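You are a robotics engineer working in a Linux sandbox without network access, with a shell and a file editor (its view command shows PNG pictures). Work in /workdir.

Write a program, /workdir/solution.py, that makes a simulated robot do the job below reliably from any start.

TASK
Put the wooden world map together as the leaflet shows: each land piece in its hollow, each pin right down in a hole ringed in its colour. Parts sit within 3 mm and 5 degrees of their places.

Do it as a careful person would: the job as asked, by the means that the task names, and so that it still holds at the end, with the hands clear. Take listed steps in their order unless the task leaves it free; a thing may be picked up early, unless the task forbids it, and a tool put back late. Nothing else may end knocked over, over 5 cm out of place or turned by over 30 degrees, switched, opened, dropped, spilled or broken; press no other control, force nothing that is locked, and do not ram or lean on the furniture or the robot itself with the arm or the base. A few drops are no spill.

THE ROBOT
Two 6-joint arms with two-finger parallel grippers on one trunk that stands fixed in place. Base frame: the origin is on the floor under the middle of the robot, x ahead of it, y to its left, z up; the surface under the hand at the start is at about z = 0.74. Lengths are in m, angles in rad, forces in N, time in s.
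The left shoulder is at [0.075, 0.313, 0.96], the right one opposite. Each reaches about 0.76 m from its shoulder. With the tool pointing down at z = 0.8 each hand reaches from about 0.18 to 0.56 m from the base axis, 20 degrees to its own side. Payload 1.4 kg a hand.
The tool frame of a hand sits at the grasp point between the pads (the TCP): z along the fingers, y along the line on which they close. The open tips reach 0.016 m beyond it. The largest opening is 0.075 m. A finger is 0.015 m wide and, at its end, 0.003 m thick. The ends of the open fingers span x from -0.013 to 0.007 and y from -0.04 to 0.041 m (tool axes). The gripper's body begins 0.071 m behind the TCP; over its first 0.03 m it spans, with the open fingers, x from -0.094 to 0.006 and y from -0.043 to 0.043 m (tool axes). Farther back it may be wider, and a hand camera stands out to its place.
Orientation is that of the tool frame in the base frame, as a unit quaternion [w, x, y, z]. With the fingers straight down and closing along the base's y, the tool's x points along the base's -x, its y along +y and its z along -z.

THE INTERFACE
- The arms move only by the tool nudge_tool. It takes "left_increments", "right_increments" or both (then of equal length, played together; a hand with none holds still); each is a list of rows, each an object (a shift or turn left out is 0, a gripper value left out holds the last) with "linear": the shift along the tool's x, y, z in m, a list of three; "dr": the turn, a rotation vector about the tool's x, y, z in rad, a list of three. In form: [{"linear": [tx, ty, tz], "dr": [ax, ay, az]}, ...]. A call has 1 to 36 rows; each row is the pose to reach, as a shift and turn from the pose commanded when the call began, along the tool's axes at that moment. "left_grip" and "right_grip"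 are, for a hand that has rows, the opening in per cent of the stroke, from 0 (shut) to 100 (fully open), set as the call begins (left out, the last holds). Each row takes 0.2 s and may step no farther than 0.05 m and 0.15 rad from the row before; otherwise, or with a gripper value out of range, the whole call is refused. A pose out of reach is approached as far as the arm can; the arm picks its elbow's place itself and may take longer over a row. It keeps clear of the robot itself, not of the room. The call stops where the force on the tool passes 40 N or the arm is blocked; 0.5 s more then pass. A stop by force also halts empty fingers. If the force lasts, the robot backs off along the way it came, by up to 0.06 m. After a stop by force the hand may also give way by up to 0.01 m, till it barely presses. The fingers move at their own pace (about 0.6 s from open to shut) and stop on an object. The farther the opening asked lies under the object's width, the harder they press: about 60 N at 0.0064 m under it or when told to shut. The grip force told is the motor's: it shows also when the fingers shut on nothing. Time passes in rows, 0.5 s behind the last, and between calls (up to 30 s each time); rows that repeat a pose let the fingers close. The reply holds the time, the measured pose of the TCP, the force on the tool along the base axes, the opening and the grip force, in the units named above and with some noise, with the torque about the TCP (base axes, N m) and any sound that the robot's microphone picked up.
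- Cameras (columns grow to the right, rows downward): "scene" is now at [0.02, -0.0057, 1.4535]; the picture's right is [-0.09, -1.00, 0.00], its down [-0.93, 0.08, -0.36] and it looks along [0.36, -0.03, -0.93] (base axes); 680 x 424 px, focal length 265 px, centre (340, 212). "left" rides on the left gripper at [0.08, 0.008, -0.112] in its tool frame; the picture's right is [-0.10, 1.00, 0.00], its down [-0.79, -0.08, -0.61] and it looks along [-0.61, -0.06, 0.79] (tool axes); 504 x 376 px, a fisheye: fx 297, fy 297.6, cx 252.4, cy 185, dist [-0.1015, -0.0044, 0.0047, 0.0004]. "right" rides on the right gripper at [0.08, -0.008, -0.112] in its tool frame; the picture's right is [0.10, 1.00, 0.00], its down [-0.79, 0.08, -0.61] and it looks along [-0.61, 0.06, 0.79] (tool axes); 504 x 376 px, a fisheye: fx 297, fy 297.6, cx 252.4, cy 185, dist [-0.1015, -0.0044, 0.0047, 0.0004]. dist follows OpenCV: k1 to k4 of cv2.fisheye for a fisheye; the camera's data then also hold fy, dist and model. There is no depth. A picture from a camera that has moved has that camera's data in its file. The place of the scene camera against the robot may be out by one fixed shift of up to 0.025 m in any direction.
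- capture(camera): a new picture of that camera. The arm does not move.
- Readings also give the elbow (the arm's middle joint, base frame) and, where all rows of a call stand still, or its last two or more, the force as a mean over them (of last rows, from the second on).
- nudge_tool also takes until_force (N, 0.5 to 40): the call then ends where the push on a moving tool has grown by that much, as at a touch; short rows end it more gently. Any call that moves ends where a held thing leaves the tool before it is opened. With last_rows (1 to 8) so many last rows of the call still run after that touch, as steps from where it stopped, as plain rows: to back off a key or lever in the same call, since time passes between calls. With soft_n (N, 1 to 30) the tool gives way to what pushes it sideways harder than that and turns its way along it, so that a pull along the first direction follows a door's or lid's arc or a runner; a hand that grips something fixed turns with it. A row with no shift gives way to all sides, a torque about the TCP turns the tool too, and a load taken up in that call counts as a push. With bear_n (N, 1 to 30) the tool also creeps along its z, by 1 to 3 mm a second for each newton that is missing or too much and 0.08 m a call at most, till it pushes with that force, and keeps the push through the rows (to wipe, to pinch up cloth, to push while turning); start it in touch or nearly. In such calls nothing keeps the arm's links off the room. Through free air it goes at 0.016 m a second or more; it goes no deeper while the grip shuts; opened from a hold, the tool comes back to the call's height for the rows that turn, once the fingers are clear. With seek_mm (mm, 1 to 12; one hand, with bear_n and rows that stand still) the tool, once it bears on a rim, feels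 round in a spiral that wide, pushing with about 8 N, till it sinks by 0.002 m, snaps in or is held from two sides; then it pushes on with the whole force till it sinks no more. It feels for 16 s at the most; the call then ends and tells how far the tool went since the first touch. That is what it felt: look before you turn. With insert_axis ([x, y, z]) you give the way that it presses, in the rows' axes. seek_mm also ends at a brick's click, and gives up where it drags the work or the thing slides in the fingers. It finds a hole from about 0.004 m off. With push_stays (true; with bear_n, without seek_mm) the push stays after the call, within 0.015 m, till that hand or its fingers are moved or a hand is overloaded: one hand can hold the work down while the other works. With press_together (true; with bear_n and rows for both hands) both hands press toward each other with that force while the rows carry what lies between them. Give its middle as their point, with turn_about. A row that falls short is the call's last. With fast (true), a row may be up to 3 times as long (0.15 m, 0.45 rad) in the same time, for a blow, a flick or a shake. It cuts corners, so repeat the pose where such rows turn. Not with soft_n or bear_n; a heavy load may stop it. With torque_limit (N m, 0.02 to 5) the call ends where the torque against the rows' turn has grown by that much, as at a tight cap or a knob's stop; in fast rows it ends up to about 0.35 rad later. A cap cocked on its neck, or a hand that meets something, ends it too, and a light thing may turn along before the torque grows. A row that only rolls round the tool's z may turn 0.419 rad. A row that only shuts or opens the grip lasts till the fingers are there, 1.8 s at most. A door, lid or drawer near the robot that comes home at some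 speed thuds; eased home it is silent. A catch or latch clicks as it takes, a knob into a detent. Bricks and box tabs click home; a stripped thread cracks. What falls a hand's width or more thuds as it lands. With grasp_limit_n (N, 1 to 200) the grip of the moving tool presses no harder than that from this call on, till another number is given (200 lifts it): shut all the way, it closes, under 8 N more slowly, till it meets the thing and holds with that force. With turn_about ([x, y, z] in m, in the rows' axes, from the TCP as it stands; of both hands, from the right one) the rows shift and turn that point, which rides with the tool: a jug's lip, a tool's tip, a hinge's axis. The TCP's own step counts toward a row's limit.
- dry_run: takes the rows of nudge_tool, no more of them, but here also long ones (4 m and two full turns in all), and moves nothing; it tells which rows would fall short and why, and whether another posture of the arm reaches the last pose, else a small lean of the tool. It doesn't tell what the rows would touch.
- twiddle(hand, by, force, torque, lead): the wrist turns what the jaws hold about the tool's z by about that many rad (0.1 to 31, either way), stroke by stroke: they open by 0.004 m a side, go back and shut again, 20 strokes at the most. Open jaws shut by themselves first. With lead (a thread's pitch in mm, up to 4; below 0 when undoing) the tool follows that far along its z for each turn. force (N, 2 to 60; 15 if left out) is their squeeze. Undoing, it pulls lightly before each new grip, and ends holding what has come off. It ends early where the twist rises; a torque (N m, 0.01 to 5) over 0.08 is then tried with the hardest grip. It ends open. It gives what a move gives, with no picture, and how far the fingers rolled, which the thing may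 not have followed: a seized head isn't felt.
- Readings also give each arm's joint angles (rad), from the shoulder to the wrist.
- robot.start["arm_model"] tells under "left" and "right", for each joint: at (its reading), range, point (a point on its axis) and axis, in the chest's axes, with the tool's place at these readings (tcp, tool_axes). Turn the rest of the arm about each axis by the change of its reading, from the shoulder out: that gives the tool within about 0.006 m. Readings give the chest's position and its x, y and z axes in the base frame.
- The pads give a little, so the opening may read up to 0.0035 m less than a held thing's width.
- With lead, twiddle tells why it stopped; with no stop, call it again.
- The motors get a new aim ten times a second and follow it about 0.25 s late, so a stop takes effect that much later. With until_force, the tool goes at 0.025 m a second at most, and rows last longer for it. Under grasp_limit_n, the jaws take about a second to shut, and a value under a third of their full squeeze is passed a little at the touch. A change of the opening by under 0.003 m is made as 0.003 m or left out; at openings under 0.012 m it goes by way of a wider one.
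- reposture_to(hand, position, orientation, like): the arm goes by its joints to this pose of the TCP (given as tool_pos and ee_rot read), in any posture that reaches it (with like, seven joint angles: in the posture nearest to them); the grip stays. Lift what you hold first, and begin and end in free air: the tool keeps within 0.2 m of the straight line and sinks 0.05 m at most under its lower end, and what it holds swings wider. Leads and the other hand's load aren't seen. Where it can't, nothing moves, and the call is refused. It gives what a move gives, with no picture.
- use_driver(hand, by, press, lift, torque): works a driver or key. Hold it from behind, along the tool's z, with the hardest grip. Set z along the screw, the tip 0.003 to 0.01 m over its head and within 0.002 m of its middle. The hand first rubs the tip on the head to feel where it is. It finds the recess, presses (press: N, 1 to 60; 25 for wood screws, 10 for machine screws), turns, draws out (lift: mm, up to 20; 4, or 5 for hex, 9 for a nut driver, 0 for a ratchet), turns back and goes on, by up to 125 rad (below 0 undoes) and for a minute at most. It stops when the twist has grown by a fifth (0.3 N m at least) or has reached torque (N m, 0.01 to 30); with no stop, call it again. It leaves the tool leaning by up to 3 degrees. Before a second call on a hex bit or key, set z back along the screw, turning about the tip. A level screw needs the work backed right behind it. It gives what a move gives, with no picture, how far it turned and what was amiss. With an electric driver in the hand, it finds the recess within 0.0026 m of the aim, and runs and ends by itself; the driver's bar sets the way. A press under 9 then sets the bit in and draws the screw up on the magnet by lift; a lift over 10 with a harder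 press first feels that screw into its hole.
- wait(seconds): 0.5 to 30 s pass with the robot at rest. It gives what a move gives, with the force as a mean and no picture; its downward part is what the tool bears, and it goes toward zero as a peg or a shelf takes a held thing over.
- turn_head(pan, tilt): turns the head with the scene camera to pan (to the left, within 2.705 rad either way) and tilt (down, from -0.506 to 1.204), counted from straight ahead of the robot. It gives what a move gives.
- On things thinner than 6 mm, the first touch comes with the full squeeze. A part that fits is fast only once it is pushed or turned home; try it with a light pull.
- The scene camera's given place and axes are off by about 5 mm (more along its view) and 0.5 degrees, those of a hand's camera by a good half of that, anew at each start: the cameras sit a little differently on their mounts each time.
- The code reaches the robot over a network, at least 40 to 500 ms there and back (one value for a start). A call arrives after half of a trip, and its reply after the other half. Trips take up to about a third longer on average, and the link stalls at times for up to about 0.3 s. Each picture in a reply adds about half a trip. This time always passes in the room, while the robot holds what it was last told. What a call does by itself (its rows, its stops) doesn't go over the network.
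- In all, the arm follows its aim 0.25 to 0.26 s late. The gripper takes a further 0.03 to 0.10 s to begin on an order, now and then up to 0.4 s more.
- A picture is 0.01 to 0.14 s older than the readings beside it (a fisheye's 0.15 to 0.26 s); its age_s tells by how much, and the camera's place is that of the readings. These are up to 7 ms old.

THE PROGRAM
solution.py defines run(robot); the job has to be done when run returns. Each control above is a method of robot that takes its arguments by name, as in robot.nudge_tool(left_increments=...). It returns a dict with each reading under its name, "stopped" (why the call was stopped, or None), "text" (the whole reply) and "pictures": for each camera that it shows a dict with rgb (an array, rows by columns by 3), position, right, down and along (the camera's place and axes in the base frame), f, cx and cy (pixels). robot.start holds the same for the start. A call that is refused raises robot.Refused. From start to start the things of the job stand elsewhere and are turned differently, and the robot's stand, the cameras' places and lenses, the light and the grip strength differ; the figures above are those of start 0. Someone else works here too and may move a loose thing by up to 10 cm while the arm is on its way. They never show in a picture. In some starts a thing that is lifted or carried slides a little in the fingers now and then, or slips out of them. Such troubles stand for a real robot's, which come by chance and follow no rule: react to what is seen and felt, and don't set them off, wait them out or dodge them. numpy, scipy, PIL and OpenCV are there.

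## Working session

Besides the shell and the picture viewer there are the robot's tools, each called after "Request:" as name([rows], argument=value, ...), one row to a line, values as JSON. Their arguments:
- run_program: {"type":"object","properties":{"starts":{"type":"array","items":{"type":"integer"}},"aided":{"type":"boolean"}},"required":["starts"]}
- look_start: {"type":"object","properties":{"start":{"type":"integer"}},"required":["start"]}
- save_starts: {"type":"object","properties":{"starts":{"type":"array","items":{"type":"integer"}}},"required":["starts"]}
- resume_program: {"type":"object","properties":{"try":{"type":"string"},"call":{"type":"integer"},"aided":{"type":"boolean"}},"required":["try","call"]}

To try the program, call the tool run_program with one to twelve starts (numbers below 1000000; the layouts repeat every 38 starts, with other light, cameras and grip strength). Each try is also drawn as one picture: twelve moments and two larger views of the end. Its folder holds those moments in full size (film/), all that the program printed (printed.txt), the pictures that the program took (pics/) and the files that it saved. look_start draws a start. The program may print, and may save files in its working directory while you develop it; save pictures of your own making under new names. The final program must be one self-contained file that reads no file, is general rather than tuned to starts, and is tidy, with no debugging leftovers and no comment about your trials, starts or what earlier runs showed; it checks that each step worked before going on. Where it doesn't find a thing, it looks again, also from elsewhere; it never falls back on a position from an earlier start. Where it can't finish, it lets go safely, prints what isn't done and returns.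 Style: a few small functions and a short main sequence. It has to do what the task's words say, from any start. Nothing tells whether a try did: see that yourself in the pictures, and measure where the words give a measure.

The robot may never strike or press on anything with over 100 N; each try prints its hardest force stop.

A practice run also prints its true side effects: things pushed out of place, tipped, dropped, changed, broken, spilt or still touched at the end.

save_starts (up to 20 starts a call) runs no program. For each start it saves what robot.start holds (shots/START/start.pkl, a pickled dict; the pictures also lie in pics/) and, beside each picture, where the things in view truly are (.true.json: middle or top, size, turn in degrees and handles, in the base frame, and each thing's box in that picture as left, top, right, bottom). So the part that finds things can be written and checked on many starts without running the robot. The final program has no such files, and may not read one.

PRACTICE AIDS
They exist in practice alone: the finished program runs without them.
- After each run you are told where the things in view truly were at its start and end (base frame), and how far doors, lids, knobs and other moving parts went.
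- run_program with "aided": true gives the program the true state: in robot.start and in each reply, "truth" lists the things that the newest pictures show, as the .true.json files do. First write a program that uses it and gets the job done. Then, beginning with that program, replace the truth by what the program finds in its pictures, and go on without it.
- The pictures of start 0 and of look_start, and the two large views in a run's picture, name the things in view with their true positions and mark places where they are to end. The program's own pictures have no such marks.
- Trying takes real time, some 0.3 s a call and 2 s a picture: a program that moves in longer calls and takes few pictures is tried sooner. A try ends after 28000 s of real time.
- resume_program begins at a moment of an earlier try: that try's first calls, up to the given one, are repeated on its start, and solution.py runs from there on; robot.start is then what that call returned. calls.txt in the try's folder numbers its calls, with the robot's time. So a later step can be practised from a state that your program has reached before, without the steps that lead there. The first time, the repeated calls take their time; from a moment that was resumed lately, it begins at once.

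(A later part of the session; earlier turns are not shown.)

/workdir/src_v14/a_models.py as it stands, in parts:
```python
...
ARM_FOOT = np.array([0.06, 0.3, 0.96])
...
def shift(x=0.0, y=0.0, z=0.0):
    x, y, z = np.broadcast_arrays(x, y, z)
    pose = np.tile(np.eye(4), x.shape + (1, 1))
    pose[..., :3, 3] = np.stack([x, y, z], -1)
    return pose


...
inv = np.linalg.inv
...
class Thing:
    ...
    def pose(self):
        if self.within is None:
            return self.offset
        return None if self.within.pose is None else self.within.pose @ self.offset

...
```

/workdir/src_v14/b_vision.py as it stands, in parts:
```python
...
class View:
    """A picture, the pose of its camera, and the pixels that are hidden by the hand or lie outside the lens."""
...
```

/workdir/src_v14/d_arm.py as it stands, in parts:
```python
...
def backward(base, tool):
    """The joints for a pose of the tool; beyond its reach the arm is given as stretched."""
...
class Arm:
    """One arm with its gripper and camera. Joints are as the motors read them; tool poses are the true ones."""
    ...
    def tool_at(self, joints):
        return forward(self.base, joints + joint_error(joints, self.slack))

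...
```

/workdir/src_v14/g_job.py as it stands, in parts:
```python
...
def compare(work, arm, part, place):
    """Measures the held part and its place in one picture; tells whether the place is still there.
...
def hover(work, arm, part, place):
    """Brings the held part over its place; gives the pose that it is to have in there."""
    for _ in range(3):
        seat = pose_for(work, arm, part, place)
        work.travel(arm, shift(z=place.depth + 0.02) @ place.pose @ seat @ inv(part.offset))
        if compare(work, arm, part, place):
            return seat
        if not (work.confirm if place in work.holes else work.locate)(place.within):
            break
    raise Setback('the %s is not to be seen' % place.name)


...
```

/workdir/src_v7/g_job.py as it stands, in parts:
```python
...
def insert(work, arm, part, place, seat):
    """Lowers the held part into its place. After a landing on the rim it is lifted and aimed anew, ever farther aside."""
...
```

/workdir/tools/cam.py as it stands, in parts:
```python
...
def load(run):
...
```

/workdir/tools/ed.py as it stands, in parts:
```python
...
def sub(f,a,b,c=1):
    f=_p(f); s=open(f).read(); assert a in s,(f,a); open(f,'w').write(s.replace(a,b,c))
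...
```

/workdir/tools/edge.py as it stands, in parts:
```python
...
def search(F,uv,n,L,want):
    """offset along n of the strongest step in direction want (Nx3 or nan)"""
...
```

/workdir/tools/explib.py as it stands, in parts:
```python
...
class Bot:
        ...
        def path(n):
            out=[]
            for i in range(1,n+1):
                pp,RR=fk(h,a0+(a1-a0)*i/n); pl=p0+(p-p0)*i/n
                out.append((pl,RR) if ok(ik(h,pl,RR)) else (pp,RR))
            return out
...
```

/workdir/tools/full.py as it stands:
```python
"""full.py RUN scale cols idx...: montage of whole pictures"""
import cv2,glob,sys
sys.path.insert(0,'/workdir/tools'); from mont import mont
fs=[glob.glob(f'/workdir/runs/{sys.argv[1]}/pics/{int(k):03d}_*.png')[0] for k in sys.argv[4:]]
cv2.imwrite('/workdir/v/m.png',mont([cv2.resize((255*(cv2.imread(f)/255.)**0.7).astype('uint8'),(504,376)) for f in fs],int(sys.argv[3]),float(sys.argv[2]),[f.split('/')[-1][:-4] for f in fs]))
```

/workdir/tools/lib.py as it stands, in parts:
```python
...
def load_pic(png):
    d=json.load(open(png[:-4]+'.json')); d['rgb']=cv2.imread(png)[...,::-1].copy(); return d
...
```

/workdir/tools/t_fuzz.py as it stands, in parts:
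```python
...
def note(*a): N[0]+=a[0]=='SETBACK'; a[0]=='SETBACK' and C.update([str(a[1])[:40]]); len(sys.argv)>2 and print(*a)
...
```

```bash
cd /workdir && grep -n "SHAFT_LENGTH\b.*=\|NEARLY_DOWN.*=\|PIN_PUSHES.*=\|SIDE_LOOK.*=\|TIME_ALLOWED.*=" src/*.py | head; grep -n "def settled" -A22 src/*.py | cut -d- -f3- ; cat > tools/t_first.py <<'E'
import glob,re,numpy as np
rows=[]
for f in sorted(glob.glob('/workdir/runs/0[3-5]*/printed.txt')):
    first=None
    for l in open(f):
        m=re.search(r'plan (\w+) pin (\w+) to hole in (.*?) \[.*lean ([\d.]+)',l)
        if m: first=m; seq=[]; rows.append((f.split('/')[-2],m[2],m[3],float(m[4]),seq))
        m=re.search(r'INSERT \w+ pin \[(.*?)\]( pushed)?',l)
        if m and first: seq.append([*map(float,m[1].split()),bool(m[2])])
rows=[r for r in rows if r[4] and not r[4][0][3]]
z=np.array([r[4][0][2] for r in rows]); print(len(z),np.percentile(z,[0,1,5,25,50,75,95,100]).round(1))
for r in sorted(rows,key=lambda r:r[4][0][2])[:14]: print(r[:4],[tuple(s) for s in r[4][:3]])
E
python tools/t_first.py
```

```text
src/a_models.py:18:HEAD_RADIUS, HEAD_LENGTH, SHAFT_LENGTH, TOP_ROUNDING = 0.006, 0.018, 0.012, 0.0005
src/a_models.py:19:RIGHT_DOWN, NEARLY_DOWN, PIN_PUSHES, TIME_ALLOWED = 0.0014, 0.003, (30.0, 35.0), 6000
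src/e_plan.py:7:SIDE_LOOK = (0.45, 0.6, 0.75)
src/a_models.py:345:def settled(part):
    """The pose of a part in its place without the noise of measuring: level, and right down unless it stands proud."""
    x, y = (0, 0) if isinstance(part, Pin) else part.offset[:2, 3]
    z = 0 if sits_in(part, part.within) else part.offset[2, 3]
    return part.within.pose @ shift(x, y, z) @ turn('z', heading(part.offset))


def finger_edges(opening):
    rows = []
    for side in (1, -1):
        points, directions = along(FINGER * [1, side, 1] + [0, side * opening / 2, 0], 0.003, 0.0015, closed=False)
        rows.append(edge(points, side * directions, (0.4, 0.4, 0.4)))
    return np.vstack(rows)

513 [10.8 11.8 13.4 16.4 17.6 18.6 20.1 24.4]
('031_start350', 'left', 'Europe', 0.45) [(-1.17, 1.85, 10.81, False), (1.27, -1.72, 12.24, False), (-1.26, 1.06, 9.28, False)]
('032_start392', 'left', 'Australia', 0.6) [(-0.15, 1.45, 10.91, False), (0.17, -0.14, 7.09, False), (0.46, -0.62, -1.04, True)]
('035_start522', 'left', 'Asia', 0.6) [(1.13, 1.66, 11.33, False), (-0.07, 0.36, 8.34, False), (0.39, 0.52, -0.23, True)]
('031_start350', 'left', 'Australia', 0.7) [(-0.41, 2.14, 11.42, False), (1.09, -0.61, 12.18, False), (-0.17, 0.68, 6.9, False)]
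('032_start406', 'left', 'Australia', 0.7) [(-0.48, 1.44, 11.69, False), (0.15, -0.17, 8.35, False), (0.03, -0.79, -0.66, True)]
('035_start495', 'left', 'Australia', 0.6) [(2.21, -0.13, 11.75, False), (0.12, 0.08, 7.08, False), (0.42, 0.04, -0.28, True)]
('032_start398', 'left', 'North America', 0.6) [(2.58, 1.76, 11.79, False), (-0.15, 0.59, 7.49, False), (-0.44, 0.78, -0.58, True)]
('045_start634', 'left', 'Australia', 0.7) [(-4.53, -0.07, 11.89, False), (-2.72, -1.11, 11.87, False), (-1.7, 1.34, 11.85, False)]
('038_start543', 'left', 'North America', 0.01) [(0.38, 0.49, 11.98, False), (-0.07, -0.86, 7.56, False), (-1.02, -0.81, -0.78, True)]
('035_start522', 'left', 'Australia', 0.71) [(3.4, -0.73, 12.07, False), (-0.06, 0.69, 7.97, False), (0.54, -0.54, -0.66, True)]
('035_start522', 'left', 'Asia', 0.7) [(2.91, 2.02, 12.22, False), (-0.33, 0.62, 7.01, False), (-0.18, 0.96, -0.5, True)]
('045_start574', 'left', 'Australia', 0.0) [(-2.41, 0.34, 12.25, False), (0.66, 0.36, 6.45, False), (0.53, 0.21, -1.13, True)]
('038_start544', 'left', 'Europe', 0.44) [(1.23, 2.11, 12.27, False), (0.06, 0.34, 7.52, False), (-0.44, 0.37, -0.85, True)]
('031_start378', 'left', 'Asia', 0.3) [(0.41, 0.56, 12.33, False), (0.12, 0.67, 8.58, False), (-0.33, 1.06, -0.4, True)]
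```

```bash
cd /workdir && cat tools/build.py | head -120
```

```text
import sys,glob,re,argparse,pickle,base64
p=argparse.ArgumentParser(); p.add_argument('exp',nargs='*'); p.add_argument('--final',action='store_true'); p.add_argument('--resume',nargs=2)
p.add_argument('--calls',type=int,default=750); p.add_argument('--setbacks',type=int,default=8); A=p.parse_args()
s=''.join(open(f).read() for f in sorted(glob.glob('/workdir/src/[a-z]_*.py')))
if A.final:
    s=''.join(l for l in s.splitlines(True) if not re.search(r'(^\s*|: )note\(',l))
else:
    s+='\nMAX_CALLS, MAX_SETBACKS, RESUME = %d, %d, None\n'%(A.calls,A.setbacks)
    if A.resume:
        st=pickle.load(open(glob.glob(f'/workdir/runs/{A.resume[0]}*')[0]+'/states.pkl','rb'))[int(A.resume[1])]
        s+='import pickle, base64\nRESUME = pickle.loads(base64.b64decode(%r))\n'%base64.b64encode(pickle.dumps(st))
    s+=open('/workdir/tools/shim.py').read()
    for a in A.exp: s+='\n'+open(a).read()
compile(s,'solution.py','exec')
open('/workdir/solution.py','w').write(s.rstrip('\n')+'\n'); print(len(s.splitlines()),'lines')
```

Request:
save_starts(starts=[729,730,739,742,744,748,756,723,735])

```text
shots/729: start.pkl, pics/000_scene.true.json, pics/000_right.true.json, pics/000_left.true.json
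shots/730: start.pkl, pics/000_scene.true.json, pics/000_right.true.json, pics/000_left.true.json
shots/739: start.pkl, pics/000_scene.true.json, pics/000_right.true.json, pics/000_left.true.json
shots/742: start.pkl, pics/000_scene.true.json, pics/000_right.true.json, pics/000_left.true.json
shots/744: start.pkl, pics/000_scene.true.json, pics/000_right.true.json, pics/000_left.true.json
shots/748: start.pkl, pics/000_scene.true.json, pics/000_right.true.json, pics/000_left.true.json
shots/756: start.pkl, pics/000_scene.true.json, pics/000_right.true.json, pics/000_left.true.json
shots/723: start.pkl, pics/000_scene.true.json, pics/000_right.true.json, pics/000_left.true.json
shots/735: start.pkl, pics/000_scene.true.json, pics/000_right.true.json, pics/000_left.true.json
```

```bash
cd /workdir && nproc && cat tools/ed.py && python - <<'E'
import sys; sys.path.insert(0,'tools')
from ed import *
sub('g_job',"""        if compare(work, arm, part, place):
            return seat
""","""        if compare(work, arm, part, place):
            note('HOVER', part.name, 'sag', (arm.tool_at(arm.aim) - arm.tool)[:3, 3] * 1000)
            return seat
""")
E
time (ls -d runs/054_* | sed 's/.*\///' | OMP_NUM_THREADS=1 xargs -P 4 -I{} sh -c 'python tools/t_again.py {} 9999 > v/r_{}.txt 2>&1'); grep "SETBACK\|END at" v/r_054*.txt | cut -c1-150
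```

```text
2
def _p(f): return '/workdir/'+f if '/' in f else '/workdir/src/%s.py'%f
def sub(f,a,b,c=1):
    f=_p(f); s=open(f).read(); assert a in s,(f,a); open(f,'w').write(s.replace(a,b,c))
def between(f,a,b,new):
    f=_p(f); s=open(f).read(); i=s.index(a); j=s.index(b,i+1) if b else len(s); open(f,'w').write(s[:i]+new+s[j:])
v/r_054_start729.txt:   [401 p450 t0] SETBACK the hole in pin holder is not to be seen
v/r_054_start729.txt:END at 401 right
v/r_054_start730.txt:   [166 p199 t0] SETBACK the Europe is no longer where it was
v/r_054_start730.txt:END at 507 left
v/r_054_start731.txt:   [249 p290 t0] SETBACK the hole in Australia is not to be seen
v/r_054_start731.txt:END at 768 right
v/r_054_start735.txt:   [88 p109 t0] SETBACK Greenland doesn't go into its hollow
v/r_054_start735.txt:   [176 p209 t0] SETBACK the Australia is no longer where it was
v/r_054_start735.txt:END at 573 left
v/r_054_start739.txt:END at 604 left
v/r_054_start742.txt:   [148 p178 t0] SETBACK the South America is no longer where it was
v/r_054_start744.txt:   [97 p121 t0] SETBACK the South America is no longer where it was
v/r_054_start744.txt:   [129 p157 t0] SETBACK the South America has slipped in the fingers
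v/r_054_start744.txt:   [161 p192 t0] SETBACK the South America has slipped in the fingers
v/r_054_start744.txt:   [194 p229 t0] SETBACK the South America has slipped in the fingers
v/r_054_start744.txt:END at 201 scene
v/r_054_start746.txt:   [174 p205 t0] SETBACK the hollow is not to be seen
v/r_054_start746.txt:   [185 p217 t0] SETBACK the Australia can't be put into the hollow as it is held
v/r_054_start746.txt:END at 191 scene
v/r_054_start748.txt:   [107 p133 t0] SETBACK the South America can't be put into the hollow as it is held
v/r_054_start748.txt:END at 113 scene
v/r_054_start749.txt:END at 117 left
v/r_054_start756.txt:   [101 p125 t0] SETBACK the Greenland can't be put into the hollow as it is held
v/r_054_start756.txt:   [119 p145 t0] SETBACK the Greenland can't be put into the hollow as it is held
v/r_054_start756.txt:   [131 p159 t0] SETBACK the Greenland can't be put into the hollow as it is held
v/r_054_start756.txt:END at 137 scene
real	3m30.945s
user	6m25.391s
sys	0m5.345s
```

```bash
cd /workdir && python - <<'E'
import glob,re,numpy as np
rows=[]
for f in sorted(glob.glob('v/r_054*.txt')):
    sag=None
    for l in open(f):
        m=re.search(r'plan (\w+) pin (\w+) to hole in (.*?) \[',l)
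        if m: where=m[3]
        m=re.search(r'HOVER \w+ pin sag \[(.*?)\]',l)
        if m: sag=float(m[1].split()[2])
        m=re.search(r'INSERT \w+ pin \[(.*?)\]',l)
        if m and sag is not None: rows.append((f[-7:-4],where,sag,15-float(m[1].split()[2]))); sag=None
a=np.array([r[2:] for r in rows]); print(len(a),np.corrcoef(a.T)[0,1],(a[:,1]-a[:,0]).mean(),(a[:,1]-a[:,0]).std())
for r in sorted(rows,key=lambda r:-max(r[3],r[2]))[:14]: print(r[0],r[1],'%.1f %.1f'%r[2:])
E
sed -n '/\[9[0-9] p/,/\[131 p/p' v/r_054_start756.txt | grep -v "refresh board" | cut -c1-150 | head -40
```

```text
55 -0.058301894179318484 -0.5367272727272726 3.7999349537712566
731 Australia 2.9 5.8
730 Australia -2.4 5.2
723 Africa 4.8 -2.6
723 Asia -3.6 4.7
723 South America 4.0 1.2
731 North America 3.9 1.2
731 Africa 3.8 -3.4
731 South America 3.6 -3.3
723 Australia -1.2 3.6
723 North America 3.6 -3.4
742 North America 3.5 -2.7
742 Europe 3.1 -3.8
742 Asia 3.0 -3.1
723 North America 2.8 -5.1
   [90 p113 t0]   candidate Greenland level 0.740 score 0.93 share 0.98 gap -1.8 [399.92 398.05 738.2 ]
   [90 p113 t0] plan Greenland left to hollow [ 0.51 -0.08] cost 2.07 hold 31 lean 0.60 leeway 0.0
   [92 p115 t0]   refresh Greenland 0.98 [ 0.26  0.59 -1.63 11.9   4.54  8.1 ] 
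   [92 p115 t0] at [ 0.  0. -0. -0.  0.  0.] 
   [94 p117 t0]   refresh Greenland 0.99 [ 0.52 -1.6   0.09  8.28  3.01 -4.78] 
   [94 p117 t0] at [ 0.  0. -0. -0.  0.  0.] 
   [94 p117 t0] width 36.3 34.7
   [101 p125 t0]   refresh Greenland 0.02 [ 0.   -1.1  -0.19  0.07 -0.03  3.31] LOW
   [101 p125 t0] SETBACK the Greenland can't be put into the hollow as it is held
   [103 p128 t0]   candidate Greenland level 0.740 score 0.79 share 0.96 gap -2.1 [452.84 411.95 737.96]
   [103 p128 t0] plan Greenland left to hollow [ 0.51 -0.08] cost 2.45 hold 13 lean 0.60 leeway 0.0
   [105 p130 t0]   refresh Greenland 0.97 [-0.45  0.21 -1.65  5.32  1.85  0.41] 
   [105 p130 t0] at [ 0.  0.  0. -0.  0.  0.] 
   [108 p133 t0]   refresh Greenland 0.93 [ -0.13   0.32   0.07   6.28 -11.55 127.17] 
   [108 p133 t0] at [ 0.  0.  0. -0.  0.  0.] 
   [108 p133 t0] width 33.9 32.3
   [119 p145 t0]   refresh Greenland 0.12 [ 1.08  9.32 -1.28 -1.    0.53 22.35] LOW
   [119 p145 t0] SETBACK the Greenland can't be put into the hollow as it is held
   [121 p148 t0]   candidate Greenland level 0.740 score 0.71 share 0.95 gap -1.1 [403.82 419.74 738.95]
   [121 p148 t0]   candidate Greenland level 0.740 score 0.49 share 0.90 gap -0.9 [403.76 419.49 739.17]
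   [121 p148 t0] plan Greenland left to hollow [ 0.51 -0.08] cost 2.88 hold 66 lean 0.45 leeway 0.0
   [123 p150 t0]   refresh Greenland 0.94 [ 0.31  0.08 -1.53  5.88 -5.34 -3.09] 
   [123 p150 t0] at [ 0.  0.  0. -0.  0.  0.] 
   [128 p155 t0]   refresh Greenland 0.82 [ 1.02  0.86  0.48  9.25 -6.2   0.43] 
   [128 p155 t0] at [ 0.  0.  0. -0.  0.  0.] 
   [128 p155 t0] width 41.8 40.2
   [131 p159 t0]   refresh Greenland 0.00 [0. 0. 0. 0. 0. 0.] LOW
```

```bash
cd /workdir && grep -n "Greenland" v/r_054_start756.txt | grep -v "survey\|candidate" | head -24 | cut -c1-150; sed -n 70,104p runs/054_start756/calls.txt | tr '\n' ';'; ls runs/054_start756/pics/*.png | sed 's/.*\///' | awk -F_ '$1>=70 && $1<=175' | tr '\n' ' '; python tools/full.py 054_start756 0.66 4 113 115 117 125 128 130 133 145 150 155 159 162
```

```text
96:   [70 p090 t0] plan Greenland left to spot on the table [0.4 0.4] cost 3.57 hold 369 lean 0.00 leeway 0.0
97:   [72 p093 t0]   refresh Greenland 1.00 [-1.53  0.02 -2.08 -5.96 -1.98  2.62] 
99:   [74 p095 t0]   refresh Greenland 0.99 [-1.66  1.07 -0.39  1.6   0.4  -6.25] 
102:   [79 p100 t0]   refresh Greenland 0.99 [ -1.12   0.86   0.37  -7.33   3.5  -20.98] 
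103:   [82 p104 t0]   refresh Greenland 0.96 [-0.08  0.15  0.06  1.75 -5.34  3.45] 
104:   [82 p104 t0] HOVER Greenland sag [0.12 2.42 0.93]
106:   [90 p113 t0] plan Greenland left to hollow [ 0.51 -0.08] cost 2.07 hold 31 lean 0.60 leeway 0.0
107:   [92 p115 t0]   refresh Greenland 0.98 [ 0.26  0.59 -1.63 11.9   4.54  8.1 ] 
109:   [94 p117 t0]   refresh Greenland 0.99 [ 0.52 -1.6   0.09  8.28  3.01 -4.78] 
112:   [101 p125 t0]   refresh Greenland 0.02 [ 0.   -1.1  -0.19  0.07 -0.03  3.31] LOW
113:   [101 p125 t0] SETBACK the Greenland can't be put into the hollow as it is held
115:   [103 p128 t0] plan Greenland left to hollow [ 0.51 -0.08] cost 2.45 hold 13 lean 0.60 leeway 0.0
116:   [105 p130 t0]   refresh Greenland 0.97 [-0.45  0.21 -1.65  5.32  1.85  0.41] 
118:   [108 p133 t0]   refresh Greenland 0.93 [ -0.13   0.32   0.07   6.28 -11.55 127.17] 
121:   [119 p145 t0]   refresh Greenland 0.12 [ 1.08  9.32 -1.28 -1.    0.53 22.35] LOW
122:   [119 p145 t0] SETBACK the Greenland can't be put into the hollow as it is held
125:   [121 p148 t0] plan Greenland left to hollow [ 0.51 -0.08] cost 2.88 hold 66 lean 0.45 leeway 0.0
126:   [123 p150 t0]   refresh Greenland 0.94 [ 0.31  0.08 -1.53  5.88 -5.34 -3.09] 
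128:   [128 p155 t0]   refresh Greenland 0.82 [ 1.02  0.86  0.48  9.25 -6.2   0.43] 
131:   [131 p159 t0]   refresh Greenland 0.00 [0. 0. 0. 0. 0. 0.] LOW
132:   [131 p159 t0] SETBACK the Greenland can't be put into the hollow as it is held
70 195.2 s capture;71 202.7 s nudge_tool;72 202.8 s capture;73 204.2 s nudge_tool;74 204.3 s capture;75 205.6 s nudge_tool;76 206.6 s nudge_tool;77 207.6 s nudge_tool;78 209.1 s nudge_tool;79 209.2 s capture;80 212.5 s nudge_tool;81 216.9 s nudge_tool;82 217.0 s capture;83 218.7 s nudge_tool;84 219.7 s nudge_tool;85 220.7 s nudge_tool;86 221.7 s nudge_tool;87 223.3 s nudge_tool;88 226.7 s nudge_tool;89 230.7 s nudge_tool;90 230.8 s capture;91 238.0 s nudge_tool;92 238.1 s capture;93 239.6 s nudge_tool;94 239.7 s capture;95 241.0 s nudge_tool;96 243.1 s nudge_tool;97 244.9 s nudge_tool;98 246.5 s nudge_tool;99 250.3 s nudge_tool;100 253.1 s nudge_tool;101 253.2 s capture;102 260.4 s nudge_tool;103 260.5 s capture;104 261.9 s nudge_tool;074_scene.png 077_left.png 079_left.png 084_scene.png 088_left.png 090_left.png 093_left.png 095_left.png 100_left.png 104_left.png 113_left.png 115_left.png 117_left.png 125_left.png 128_left.png 130_left.png 133_left.png 145_left.png 148_left.png 150_left.png 155_left.png 159_left.png 161_left.png 163_left.png 165_left.png 168_left.png 170_left.png 172_left.png 174_left.png Traceback (most recent call last):
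  File "/workdir/tools/full.py", line 4, in <module>
    fs=[glob.glob(f'/workdir/runs/{sys.argv[1]}/pics/{int(k):03d}_*.png')[0] for k in sys.argv[4:]]
        ~~~~~~~~~~~~~~~~~~~~~~~~~~~~~~~~~~~~~~~~~~~~~~~~~~~~~~~~~~~~~~~~~^^^
IndexError: list index out of range
```

View /workdir/v/m.png

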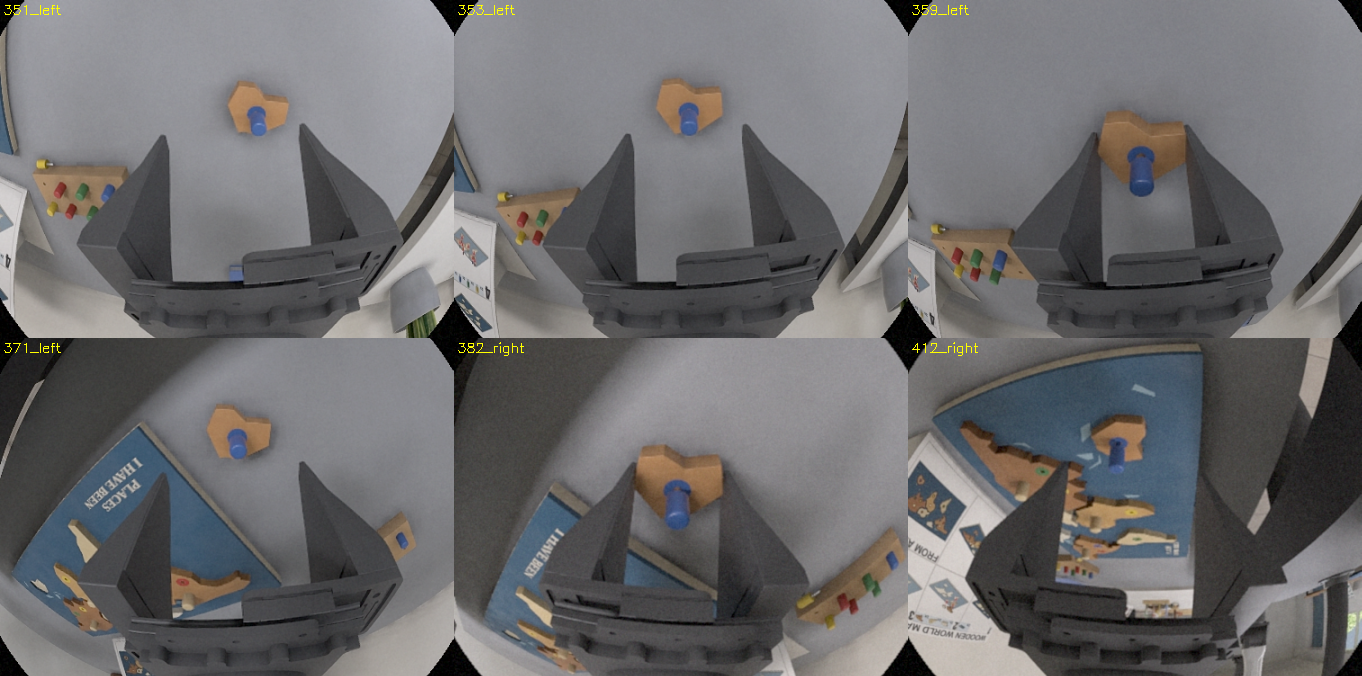

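```bash
cd /workdir && python tools/full.py 054_start756 0.66 4 113 115 117 125 128 130 133 145 150 155 159 161; sed -n 104,160p runs/054_start756/calls.txt | awk '{print $1,$2,substr($4,1,1)}' | tr '\n' ';'
```

```text
104 261.9 n;105 262.0 c;106 263.3 n;107 264.9 n;108 265.0 c;109 268.2 n;110 271.5 n;111 273.7 n;112 275.9 n;113 276.9 n;114 277.9 n;115 278.9 n;116 280.5 n;117 283.9 n;118 286.7 n;119 286.8 c;120 295.0 n;121 295.1 c;122 296.5 n;123 296.6 c;124 297.9 n;125 298.9 n;126 299.9 n;127 301.5 n;128 301.6 c;129 304.8 n;130 311.1 n;131 311.2 c;132 313.5 n;133 313.6 c;134 316.9 n;135 316.9 c;136 321.6 n;137 321.6 c;138 328.6 n;139 328.7 c;140 332.4 n;141 332.4 c;142 335.7 n;143 335.8 c;144 339.1 n;145 339.2 c;146 342.5 n;147 342.6 c;148 345.9 n;149 346.0 c;150 349.3 n;151 349.4 c;152 352.4 n;153 352.5 c;154 355.6 n;155 355.7 c;156 358.8 n;157 358.9 c;158 362.0 n;159 362.1 c;160 365.2 n;
```

View /workdir/v/m.png

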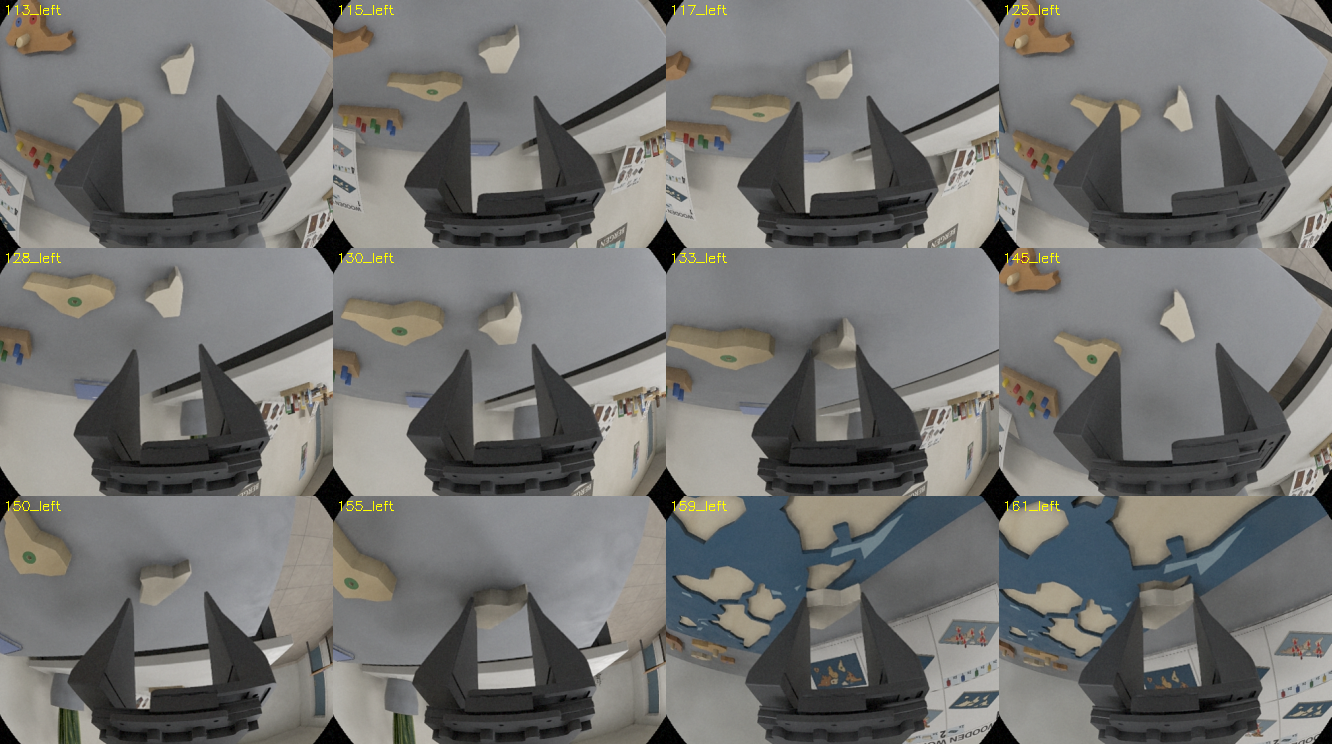

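```bash
cd /workdir && grep -n "def ways_to_hold_piece" -B28 -A28 src/e_plan.py | cut -d- -f2- | grep -v "^$"; for s in 744 748; do grep "South America" v/r_054_start$s.txt | grep -v "survey\|candidate" | cut -c1-130 | grep "plan\|SETB\|LOW\|INSERT" | head -16; done
```

```text
        axes = turn('z', direction)[:2, :2]
        x, y = ((border - middle) @ axes).T
        found = []
        for offset in np.arange(-0.016, 0.0161, 0.002):
            strips = [y[abs(x - offset - s) < 0.003] for s in (-0.0055, 0, 0.0055)]
            if all(len(strip) for strip in strips):
                high, low = np.array([[strip.max(), strip.min()] for strip in strips]).T
                slopes = np.array([high[2] - high[0], low[2] - low[0]]) / 0.011
                cost = abs(slopes).max() + 0.5 * abs(slopes[0] - slopes[1]) + 15 * abs(offset)
                cost += 50 * (np.ptp(high) + np.ptp(low))
                found.append((cost, high.max() - low.min(), offset, (high.max() + low.min()) / 2))
        cost, width, *place = min([entry for entry in found if entry[1] < 0.062], default=(np.inf, 0))
        if cost < 1.4:
            yield middle + axes @ place, direction, width, cost
def ways_to_hold_pin():
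    """From above, from the side at various angles to its axis, and end to end while it lies."""
    top, lying = np.array([0, 0, HEAD_LENGTH]), shift(z=(HEAD_LENGTH - SHAFT_LENGTH) / 2) @ turn('y', np.pi / 2)
    yield from ((hold_from_above(top, lean, 0.011), 2 * HEAD_RADIUS, 0.0) for lean in LEANS if lean < 0.7)
    for angle in np.radians(np.outer((1, -1), (40, 45, 50, 60, 75, 90, 105, 120, 130))).ravel():
        bite = (0.0046 - PAD_HALF * abs(np.cos(angle))) / abs(np.sin(angle))
        yield shift(z=0.0085) @ pointing_down(0, angle) @ shift(z=bite - TIP), 2 * HEAD_RADIUS, 0.2
    for way, aside, lean in itertools.product((1, -1), (0.003, 0, -0.003, -0.005, -0.007, -0.009), LEANS):
        hold = turn('z', way * np.pi / 2) @ hold_from_above(np.array([aside, 0, HEAD_RADIUS]), lean, 0.0106)
        yield lying @ hold, HEAD_LENGTH + SHAFT_LENGTH, 2 + 100 * abs(aside)
107:def ways_to_hold_piece(piece):
    """By its knob if it has one, else by two of its sides."""
    if piece.knob is None:
        top, bite, pinched = piece.thick, 0.007, pinches(piece.outline)
    else:
        top, bite = piece.thick + KNOB_HEIGHT, 0.013
        pinched = [(piece.knob, direction, 2 * KNOB_RADIUS, 0.0) for direction in np.radians(np.arange(0, 360, 10))]
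    holds = [hold_from_above(np.array([0, 0, top]), lean, bite) for lean in LEANS]
    for (place, direction, width, cost), hold in itertools.product(pinched, holds):
        yield shift(*place) @ turn('z', direction) @ hold, width, cost
def ways_to_press():
    """With a corner of the shut fingertips on a pin's head; best leaning back, to push away from the base."""
    top = np.array([0, 0, HEAD_LENGTH])
    return [(hold_from_above(top, lean, 0.0006), 0.0, 0.15 * (lean > 0)) for lean in LEANS if lean]
def columns(holds):
    """The tool's poses in the part's frame, the widths between the pads, and what speaks against each."""
    return [np.array(column) for column in zip(*holds)]
def alike_poses(part, pose):
    """The poses that are as good as the given one: a pin may be turned about its axis."""
    if not isinstance(part, Pin):
        return pose[None]
    if pose[2, 2] > 0.7:
        return pose @ turn('z', np.radians(np.arange(0, 360, 10)))
   [93 p116 t0] plan South America left to hollow [0.27 0.04] cost 0.77 hold 243 lean 0.01 leeway 0.0
   [97 p121 t0]   refresh South America 0.02 [ 3.02 -3.87  1.35  0.5   0.61 10.42] LOW
   [97 p121 t0] SETBACK the South America is no longer where it was
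   [101 p125 t0] plan South America left to hollow [0.27 0.04] cost 1.88 hold 18 lean 0.00 leeway 0.0
   [129 p157 t0]   refresh South America 0.21 [-3.74  0.06 -0.16  0.65  2.6  -5.12] LOW
   [129 p157 t0]   refresh South America 0.20 [  -0.65    2.08   -4.51 -196.02  146.13  -16.87] LOW
   [129 p157 t0]   refresh South America 0.21 [-3.74  0.06 -0.16  0.65  2.6  -5.12] LOW
   [129 p157 t0] SETBACK the South America has slipped in the fingers
   [133 p161 t0] plan South America left to hollow [0.27 0.04] cost 2.82 hold 9 lean 0.01 leeway 0.0
   [161 p192 t0]   refresh South America 0.21 [ -3.     0.12  -2.04 -12.87  13.42  40.38] LOW
   [161 p192 t0]   refresh South America 0.19 [ -3.73  -5.08  -6.95 340.1  536.46 -52.4 ] LOW
   [161 p192 t0]   refresh South America 0.21 [ -3.     0.12  -2.04 -12.87  13.42  40.38] LOW
   [161 p192 t0] SETBACK the South America has slipped in the fingers
   [171 p203 t0] plan South America left to hollow [0.27 0.04] cost 3.07 hold 0 lean 0.01 leeway 0.0
   [194 p229 t0]   refresh South America 0.10 [-0.9  -0.79  0.95  0.36 -6.55 17.58] LOW
   [194 p229 t0]   refresh South America 0.16 [  10.86    2.57    2.21 -384.97 -203.44   34.27] LOW
   [81 p103 t0] plan South America left to spot on the table [0.32 0.4 ] cost 3.02 hold 251 lean 0.41 leeway 0.0
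   [96 p120 t0]   refresh South America 0.00 [ 0.  0.  0. -0.  0. -0.] LOW
   [96 p120 t0]   refresh South America 0.00 [ 0.  0.  0. -0.  0. -0.] LOW
   [98 p123 t0] plan South America left to hollow [ 0.26 -0.1 ] cost 0.56 hold 45 lean 0.01 leeway 0.0
   [107 p133 t0]   refresh South America 0.00 [ 0.  0.  0.  0. -0.  0.] LOW
   [107 p133 t0] SETBACK the South America can't be put into the hollow as it is held
```

```bash
cd /workdir && ls runs/054_start744/pics/*.png | sed 's/.*\///' | awk -F_ '$1>=114 && $1<=262' | tr '\n' ' '; echo; ls runs/054_start748/pics/*.png | sed 's/.*\///' | awk -F_ '$1>=100 && $1<=150' | tr '\n' ' '; echo;  sed -n 99,205p runs/054_start744/calls.txt | awk '{print $1,$2,substr($4,1,1)}' | tr '\n' ';'; sed -n '/\[101 p/,/\[129 p/p' v/r_054_start744.txt | cut -c1-130
```

```text
114_left.png 116_left.png 119_left.png 121_left.png 125_left.png 130_left.png 141_left.png 146_left.png 157_left.png 161_left.png 172_left.png 177_left.png 188_left.png 192_left.png 203_left.png 207_left.png 216_left.png 220_left.png 229_left.png 231_left.png 233_left.png 236_left.png 240_left.png 242_left.png 244_left.png 246_left.png 252_left.png 255_right.png 257_right.png 259_right.png 
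103_left.png 106_left.png 108_left.png 112_left.png 120_left.png 123_left.png 125_left.png 129_left.png 133_left.png 135_left.png 137_left.png 139_left.png 149_right.png 
99 222.6 n;100 225.2 n;101 225.2 c;102 232.3 n;103 233.1 r;104 234.1 n;105 234.1 c;106 234.9 n;107 235.7 n;108 236.5 n;109 237.5 n;110 238.8 n;111 242.4 n;112 243.2 r;113 245.5 n;114 249.7 n;115 249.8 c;116 257.6 n;117 258.4 r;118 259.1 n;119 259.2 c;120 260.0 n;121 260.8 n;122 261.7 n;123 262.7 n;124 264.1 n;125 268.1 n;126 268.8 r;127 271.6 n;128 276.3 n;129 276.4 c;130 284.2 n;131 285.0 r;132 285.8 n;133 285.8 c;134 286.7 n;135 287.4 n;136 288.4 n;137 289.4 n;138 290.7 n;139 294.7 n;140 295.5 r;141 298.1 n;142 302.5 n;143 302.5 c;144 310.2 n;145 311.0 r;146 311.8 n;147 311.8 c;148 312.7 n;149 313.4 n;150 314.4 n;151 315.4 n;152 316.7 n;153 321.0 n;154 321.7 r;155 324.5 n;156 328.7 n;157 328.8 c;158 336.5 n;159 337.3 r;160 338.0 n;161 338.1 c;162 338.9 n;163 339.7 n;164 340.6 n;165 341.6 n;166 343.0 n;167 346.8 n;168 347.6 r;169 350.1 n;170 354.4 n;171 354.4 c;172 361.2 n;173 362.0 r;174 362.8 n;175 363.0 c;176 363.9 n;177 365.3 n;178 368.1 n;179 368.8 r;180 370.4 n;181 374.6 n;182 374.7 c;183 382.1 n;184 383.0 r;185 383.7 n;186 383.8 c;187 384.6 n;188 385.4 n;189 386.4 n;190 387.4 n;191 392.8 n;192 393.6 r;193 395.6 n;194 395.6 c;195 399.7 n;196 399.8 c;197 401.2 n;198 401.3 c;199 402.5 n;200 404.1 n;201 404.1 c;202 407.4 n;203 411.2 n;204 411.3 c;205 413.5 n;   [101 p125 t0]   candidate South America level 0.740 score 0.52 share 1.00 gap -0.5 [233.29 446.92 739.58]
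   [101 p125 t0] plan South America left to hollow [0.27 0.04] cost 1.88 hold 18 lean 0.00 leeway 0.0
   [105 p130 t0]   refresh South America 0.88 [ 0.12 -0.46  0.1   4.8  -5.26 -3.55] 
   [105 p130 t0] at [-0. -0.  0.  0. -0. -0.] 
   [115 p141 t0]   refresh South America 0.80 [-0.14  0.4  -0.07 -0.95 -4.98 -5.83] 
   [115 p141 t0] at [-0. -0.  0.  0. -0. -0.] 
   [115 p141 t0] width 61.1 59.5
   [119 p146 t0]   refresh South America 0.93 [ 0.56 -0.83  0.04  2.49  6.11  4.4 ] 
   [129 p157 t0]   refresh South America 0.21 [-3.74  0.06 -0.16  0.65  2.6  -5.12] LOW
```

```bash
cd /workdir && sed -n 1,72p src/e_plan.py | grep -v "^$"; cat tools/shim.py | sed -n 1,80p; python - <<'E'
import sys; sys.path.insert(0,'/workdir/tools')
from lib import *
base=shift(*ARM_FOOT)
for k in (125,130,146,161,177,192,207,220,229,231,233,236):
    f=glob.glob('/workdir/runs/054_start744/pics/%03d_left.png'%k)[0]
    st=pickle.load(open('/workdir/shots/744/start.pkl','rb'))
    class R: start=st
    a=Arm(R,'left',1); t=View(load_pic(f)).pose@inv(a.mount)
    print(k,backward(base,t).round(2),t[:3,3].round(3))
E
```

```text
# ---------------------------------------------------------------- planning
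MAP_CELL, MAP_CORNER, MAP_SHAPE = 0.002, np.array([-0.4, -1.1]), (750, 1100)
HOVER = 0.055
LEANS = (0.0, 0.15, 0.3, 0.45, 0.6, 0.75, 0.87, -0.2, -0.4)
SIDE_LOOK = (0.45, 0.6, 0.75)
EASY_ROOM = np.array([0.25, 0.25, 0.45, 0.25, 0.25, 0.25])
def hand_cloud(opening, spare=0.012):
    """Points on the hand in the tool frame and others a little beside its bulk, each with the gap to keep under it."""
    outline = np.array([[0.007, -0.08], [0.007, TIP], [-PAD_HALF, TIP - 0.001], [-0.094, -0.077]])
    plate = np.vstack([along(outline, 0.007, 0, False)[0], outline])
    thickness = np.interp(-plate[:, 1], [-TIP, 0.011, 0.035, 0.06], [0.003, 0.0075, 0.0175, 0.021])
    parts = [np.column_stack([plate[:, 0], side * (opening / 2 + out * thickness), plate[:, 1]])
             for side in (1, -1) for out in (0, 1)]
    parts.append(np.mgrid[-0.102:0.011:0.028, -0.045:0.046:0.03, -0.1:-0.07:0.028].reshape(3, -1).T)
    parts.append(np.mgrid[0.068:0.1:0.015, -0.022:0.023:0.022, -0.13:-0.097:0.016].reshape(3, -1).T)
    parts += [at_height(0.04 * circle(8)[0] - [0.044, 0], z) for z in (-0.13, -0.18, -0.24)]
    points = np.vstack(parts)
    flanks = points[(points[:, 2] < -0.035) & (abs(points[:, 1]) > opening / 2 + 0.005)]
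    points = np.vstack([points, flanks + spare * np.sign(flanks) * [0, 1, 0]])
    return points, 0.035 * np.maximum(norm(points[:, ::2] - [0, TIP]) - 0.01, 0)
def height_map(things):
    heights = np.full(MAP_SHAPE, TABLE, np.float32)
    for thing in things:
        points = apply(thing.pose, thing.cloud)
        np.maximum.at(heights, map_cells(points), points[:, 2])
    return cv2.dilate(heights, np.ones((3, 3)))
def map_cells(points):
    cells = np.clip(((points[..., :2] - MAP_CORNER) / MAP_CELL + 0.5).astype(int), 0, np.array(MAP_SHAPE) - 1)
    return cells[..., 0], cells[..., 1]
def gaps_under(heights, tools, cloud):
    """How far each point of a cloud is above what is under it. The robot's base plate overhangs the table."""
    points = apply(tools, cloud[0])
    x, y, z = points[..., 0], abs(points[..., 1]), points[..., 2]
    at_plate = (x < BASE_PLATE[2, 0]) & (y < BASE_PLATE[2, 1]) & (z > PLATE_UNDERSIDE)
    at_foot = (x - ARM_FOOT[0]) ** 2 + (y - ARM_FOOT[1]) ** 2 < 0.08 ** 2
    robot = np.where(at_foot, ARM_FOOT[2] + 0.06, at_plate * (PLATE_TOP + 0.04))
    return z - cloud[1] - np.maximum(heights[map_cells(points)], robot)
def clearance(heights, tools, cloud):
    return gaps_under(heights, tools, cloud).min(-1)
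def slant(tools):
    return np.arccos(np.clip(-tools[..., 2, 2], -1, 1))
def posture_cost(arm, tools, spare=0.04):
    """Small for easy postures, infinite for those that leave a joint less than the given angle to spare."""
    joints = arm.joints_for(tools)
    room = np.minimum(joints - JOINT_LOW, JOINT_HIGH - joints)
    cost = slant(tools) + abs(joints) @ [0, 0, 0, 0, 0.2, 0.1] + 2 * np.maximum(EASY_ROOM - room, 0).sum(-1)
    return np.where(room.min(-1) > spare, cost, np.inf)
def hold_from_above(point, lean, bite):
    """The tool's pose with its pads centred on a point of a part's top and reaching down past it by the bite."""
    attitude = pointing_down(0, lean)
    pad = filled(np.array([[PAD_HALF, TIP], [-PAD_HALF, TIP], [-0.025, -0.004], [PAD_HALF, -0.004]]), 0.001)
    pad = apply(attitude, np.insert(pad, 1, 0, axis=1))
    top = pad[:, 2].min() + bite
    return shift(*(point - [*pad[pad[:, 2] < top, :2].mean(0), top])) @ attitude

# ================================================================ development shim
import pickle as _pickle, traceback as _traceback, time as _time
np.set_printoptions(precision=2, suppress=True, linewidth=220)
_run, _bring, _get_bearings = run, bring, get_bearings
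class _Stop(BaseException): pass
class _Recorder:
    def __init__(s, robot):
        s.r = robot; s.start = robot.start; s.Refused = robot.Refused; s.log = []; s.truth = {}; s.last = robot.start
        s.npic = len(robot.start.get('pictures', {})); s.states = {}; s.setbacks = 0
        if RESUME: s.start = dict(robot.start, pictures={c: dict(p, rgb=np.zeros((376, 504, 3), np.uint8)) for c, p in RESUME['cameras'].items()})
    def __getattr__(s, name):
        def call(**k):
            if len(s.log) >= MAX_CALLS or s.setbacks >= MAX_SETBACKS: raise _Stop()
            try: out = getattr(s.r, name)(**k)
            except s.Refused as e:
                s.log.append((name, dict(k), str(e))); print('REFUSED', name, e); raise
            rec = dict(out); rec['text'] = rec.get('text', '')[:3000 * (name != 'capture')]; rec['pictures'] = {c: {a: b for a, b in p.items() if a != 'rgb'} for c, p in out.get('pictures', {}).items()}
            s.log.append((name, _pickle.loads(_pickle.dumps(k)), rec)); s.npic += len(rec['pictures'])
            if 'left_tool_pos' in out: s.last = out
            if out.get('truth'): s.truth = out['truth']
            if out.get('stopped'): print('   [%d] STOPPED' % len(s.log), out['stopped'])
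            for line in out.get('text', '').splitlines():
                if 'sound' in line or 'heard' in line: print('   [%d] SOUND' % len(s.log), line)
            if name == 'capture' and WORK: s.states[len(s.log)] = snapshot(WORK[0])
            return out
        return call
REC, WORK = None, []
def _everything(w): return [w.board, w.holder, w.leaflet, *w.pieces, *w.pins], [*(p.hollow for p in w.pieces), *w.holes, *w.holder.holes, *w.arms, None]
def snapshot(w):
    things, places = _everything(w)
    return dict(things=[(t.offset, places.index(t.within)) for t in things], arms=[{k: v for k, v in vars(a).items() if k != 'robot'} for a in w.arms],
                work=dict(head_error=w.head_error, head_doubt=w.head_doubt, not_table=w.not_table), unparked=[w.arms.index(a) for a in w.unparked],
                cameras={c: {a: b for a, b in p.items() if a != 'rgb'} for c, p in REC.start['pictures'].items()})
def restore(w, state):
    things, places = _everything(w)
    for t, (offset, k) in zip(things, state['things']): t.offset, t.within = offset, places[k]
    for a, d in zip(w.arms, state['arms']): vars(a).update(d)
    vars(w).update(state['work']); w.unparked = [w.arms[k] for k in state['unparked']]
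def get_bearings(work):
    WORK[:] = [work]
    if not RESUME: return _get_bearings(work)
    restore(work, RESUME); return True
def bring(work, part, goal):
    REC.states[len(REC.log)] = snapshot(work); note('BRING', part.name, goal.name, 'cpu %.0f' % _time.process_time())
    return _bring(work, part, goal)
def note(*a):
    REC.setbacks += a[0] == 'SETBACK'
    print('   [%d p%d t%.0f]' % (len(REC.log), REC.npic - 1, REC.last['time_s']), *a)
def ft(arm): return np.array(REC.last[arm.name + '_ft_force'])
def truth(part):
    T = REC.truth if isinstance(REC.truth, list) else [t for v in REC.truth.values() for t in v]
    key = part.name.lower().replace(' pin', ' map pin')
    T = [t for t in T if t['name'].startswith(key)]
    if not T or part.pose is None: return ''
    t = min(T, key=lambda t: norm(np.array(t['centre']) - part.pose[:3, 3]))
    return 'T%s %s t%s' % (t['centre'][:2], t['foot_top_z'], t['tilt'])
def run(robot):
    global REC
    REC = _Recorder(robot); t0 = _time.time()
    try: _run(REC)
    except _Stop: print('BUDGET USED UP')
    except Exception: print(_traceback.format_exc())
    if 'REPLAY' not in globals():
        _pickle.dump((REC.start, REC.log), open('log.pkl', 'wb')); _pickle.dump(REC.states, open('states.pkl', 'wb'))
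    print(' ' * 2600 + '\nreal %.0f s, cpu %.0f s, setbacks %d' % (_time.time() - t0, _time.process_time(), REC.setbacks), 'undone', WORK and undone(WORK[0]))
125 [ 0.6   0.38  2.    0.79 -0.02  0.01] [0.29 0.46 0.83]
130 [ 0.93  0.07  2.44  0.66 -0.02  1.2 ] [0.22 0.44 0.82]
146 [ 0.94 -0.06  2.43  0.78 -0.02  1.32] [0.22 0.44 0.85]
161 [ 0.91 -0.04  2.43  0.77 -0.02  1.25] [0.22 0.43 0.85]
177 [ 0.98 -0.1   2.43  0.82 -0.01  1.38] [0.21 0.44 0.86]
192 [ 0.8  -0.08  2.47  0.74  0.13  1.35] [0.22 0.43 0.84]
207 [ 0.93 -0.04  2.41  0.8  -0.01  1.14] [0.21 0.43 0.85]
220 [ 0.8  -0.07  2.47  0.73  0.13  1.36] [0.22 0.43 0.84]
229 [ 0.08  0.24  2.27  0.86 -0.03  0.01] [0.24 0.31 0.83]
231 [-0.13 -0.03  2.5   0.7  -0.02 -0.9 ] [0.24 0.31 0.83]
233 [-0.13  0.09  2.55  0.53 -0.01 -0.91] [0.24 0.31 0.8 ]
236 [-0.13  0.18  2.59  0.4  -0.01 -0.9 ] [0.24 0.31 0.77]
```

```bash
cd /workdir && python tools/build.py --resume 054_start744 101 --calls 14
```

```text
1873 lines
```

Request:
resume_program(try="054_start744", call=101, aided=true)

```text
start 744: the program ran to its end; ended at 243 s after 14 calls; force stops 0; side effects: none; picture: runs/057_start744/film.png
truly, at the start (base frame, m): map board middle [0.311, -0.039, 0.749], turned -92.0 degrees; north america piece middle [0.226, 0.319, 0.756], turned -99.0 degrees; south america piece middle [0.293, 0.461, 0.747], turned 78.0 degrees; greenland piece middle [0.362, 0.283, 0.747], turned 159.0 degrees; africa piece middle [0.375, -0.361, 0.756], turned -81.0 degrees; europe piece middle [0.494, -0.54, 0.747], turned 105.0 degrees; asia piece middle [0.23, -0.451, 0.756], turned -88.0 degrees; australia piece middle [0.581, -0.34, 0.747], turned -102.0 degrees; blue map pin middle [0.465,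 0.347, 0.761], turned -100.0 degrees; green map pin middle [0.459, 0.312, 0.761], turned -100.0 degrees; red map pin middle [0.453, 0.276, 0.761], turned -100.0 degrees; yellow map pin middle [0.407, 0.261, 0.746], turned -32.0 degrees; blue map pin middle [0.5, 0.341, 0.761], turned -100.0 degrees; green map pin middle [0.495, 0.306, 0.761], turned -100.0 degrees; red map pin middle [0.489, 0.27, 0.761], turned -100.0 degrees; yellow map pin middle [0.483, 0.235, 0.761], turned -100.0 degrees
truly, at the end (base frame, m): map board middle [0.311, -0.039, 0.749], turned -92.0 degrees; north america piece middle [0.226, 0.319, 0.756], turned -99.0 degrees; south america piece middle [0.23, 0.441, 0.747], turned 76.0 degrees; greenland piece middle [0.396, 0.018, 0.761], turned -92.0 degrees; africa piece middle [0.375, -0.361, 0.756], turned -81.0 degrees; europe piece middle [0.494, -0.54, 0.747], turned 105.0 degrees; asia piece middle [0.23, -0.451, 0.756], turned -88.0 degrees; australia piece middle [0.581, -0.34, 0.747], turned -102.0 degrees; pin holder middle [0.474, 0.291, 0.749], turned -100.0 degrees
                                                                                                                                                                                                                                                                                                                                                                                                                                                                                                                                                                                                                                                                                                                                                                                                                                                                                                                                                                                                                                                                                                                                                                                                                                                                                                                  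                                                                                                                                                                                                                                                                                                                                                                                                                                                                                                                                                                                                                                                                                                                                                                                                                                                                                                                       
real 27 s, cpu 1 s, setbacks 1 undone ['South America', 'North America', 'Australia', 'Europe', 'Africa', 'Asia', 'the green pin of South America', 'the red pin of North America', 'the blue pin of North America', 'the blue pin of Australia', 'the red pin of Europe', 'the yellow pin of Africa', 'the yellow pin of Asia', 'the green pin of Asia']
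```

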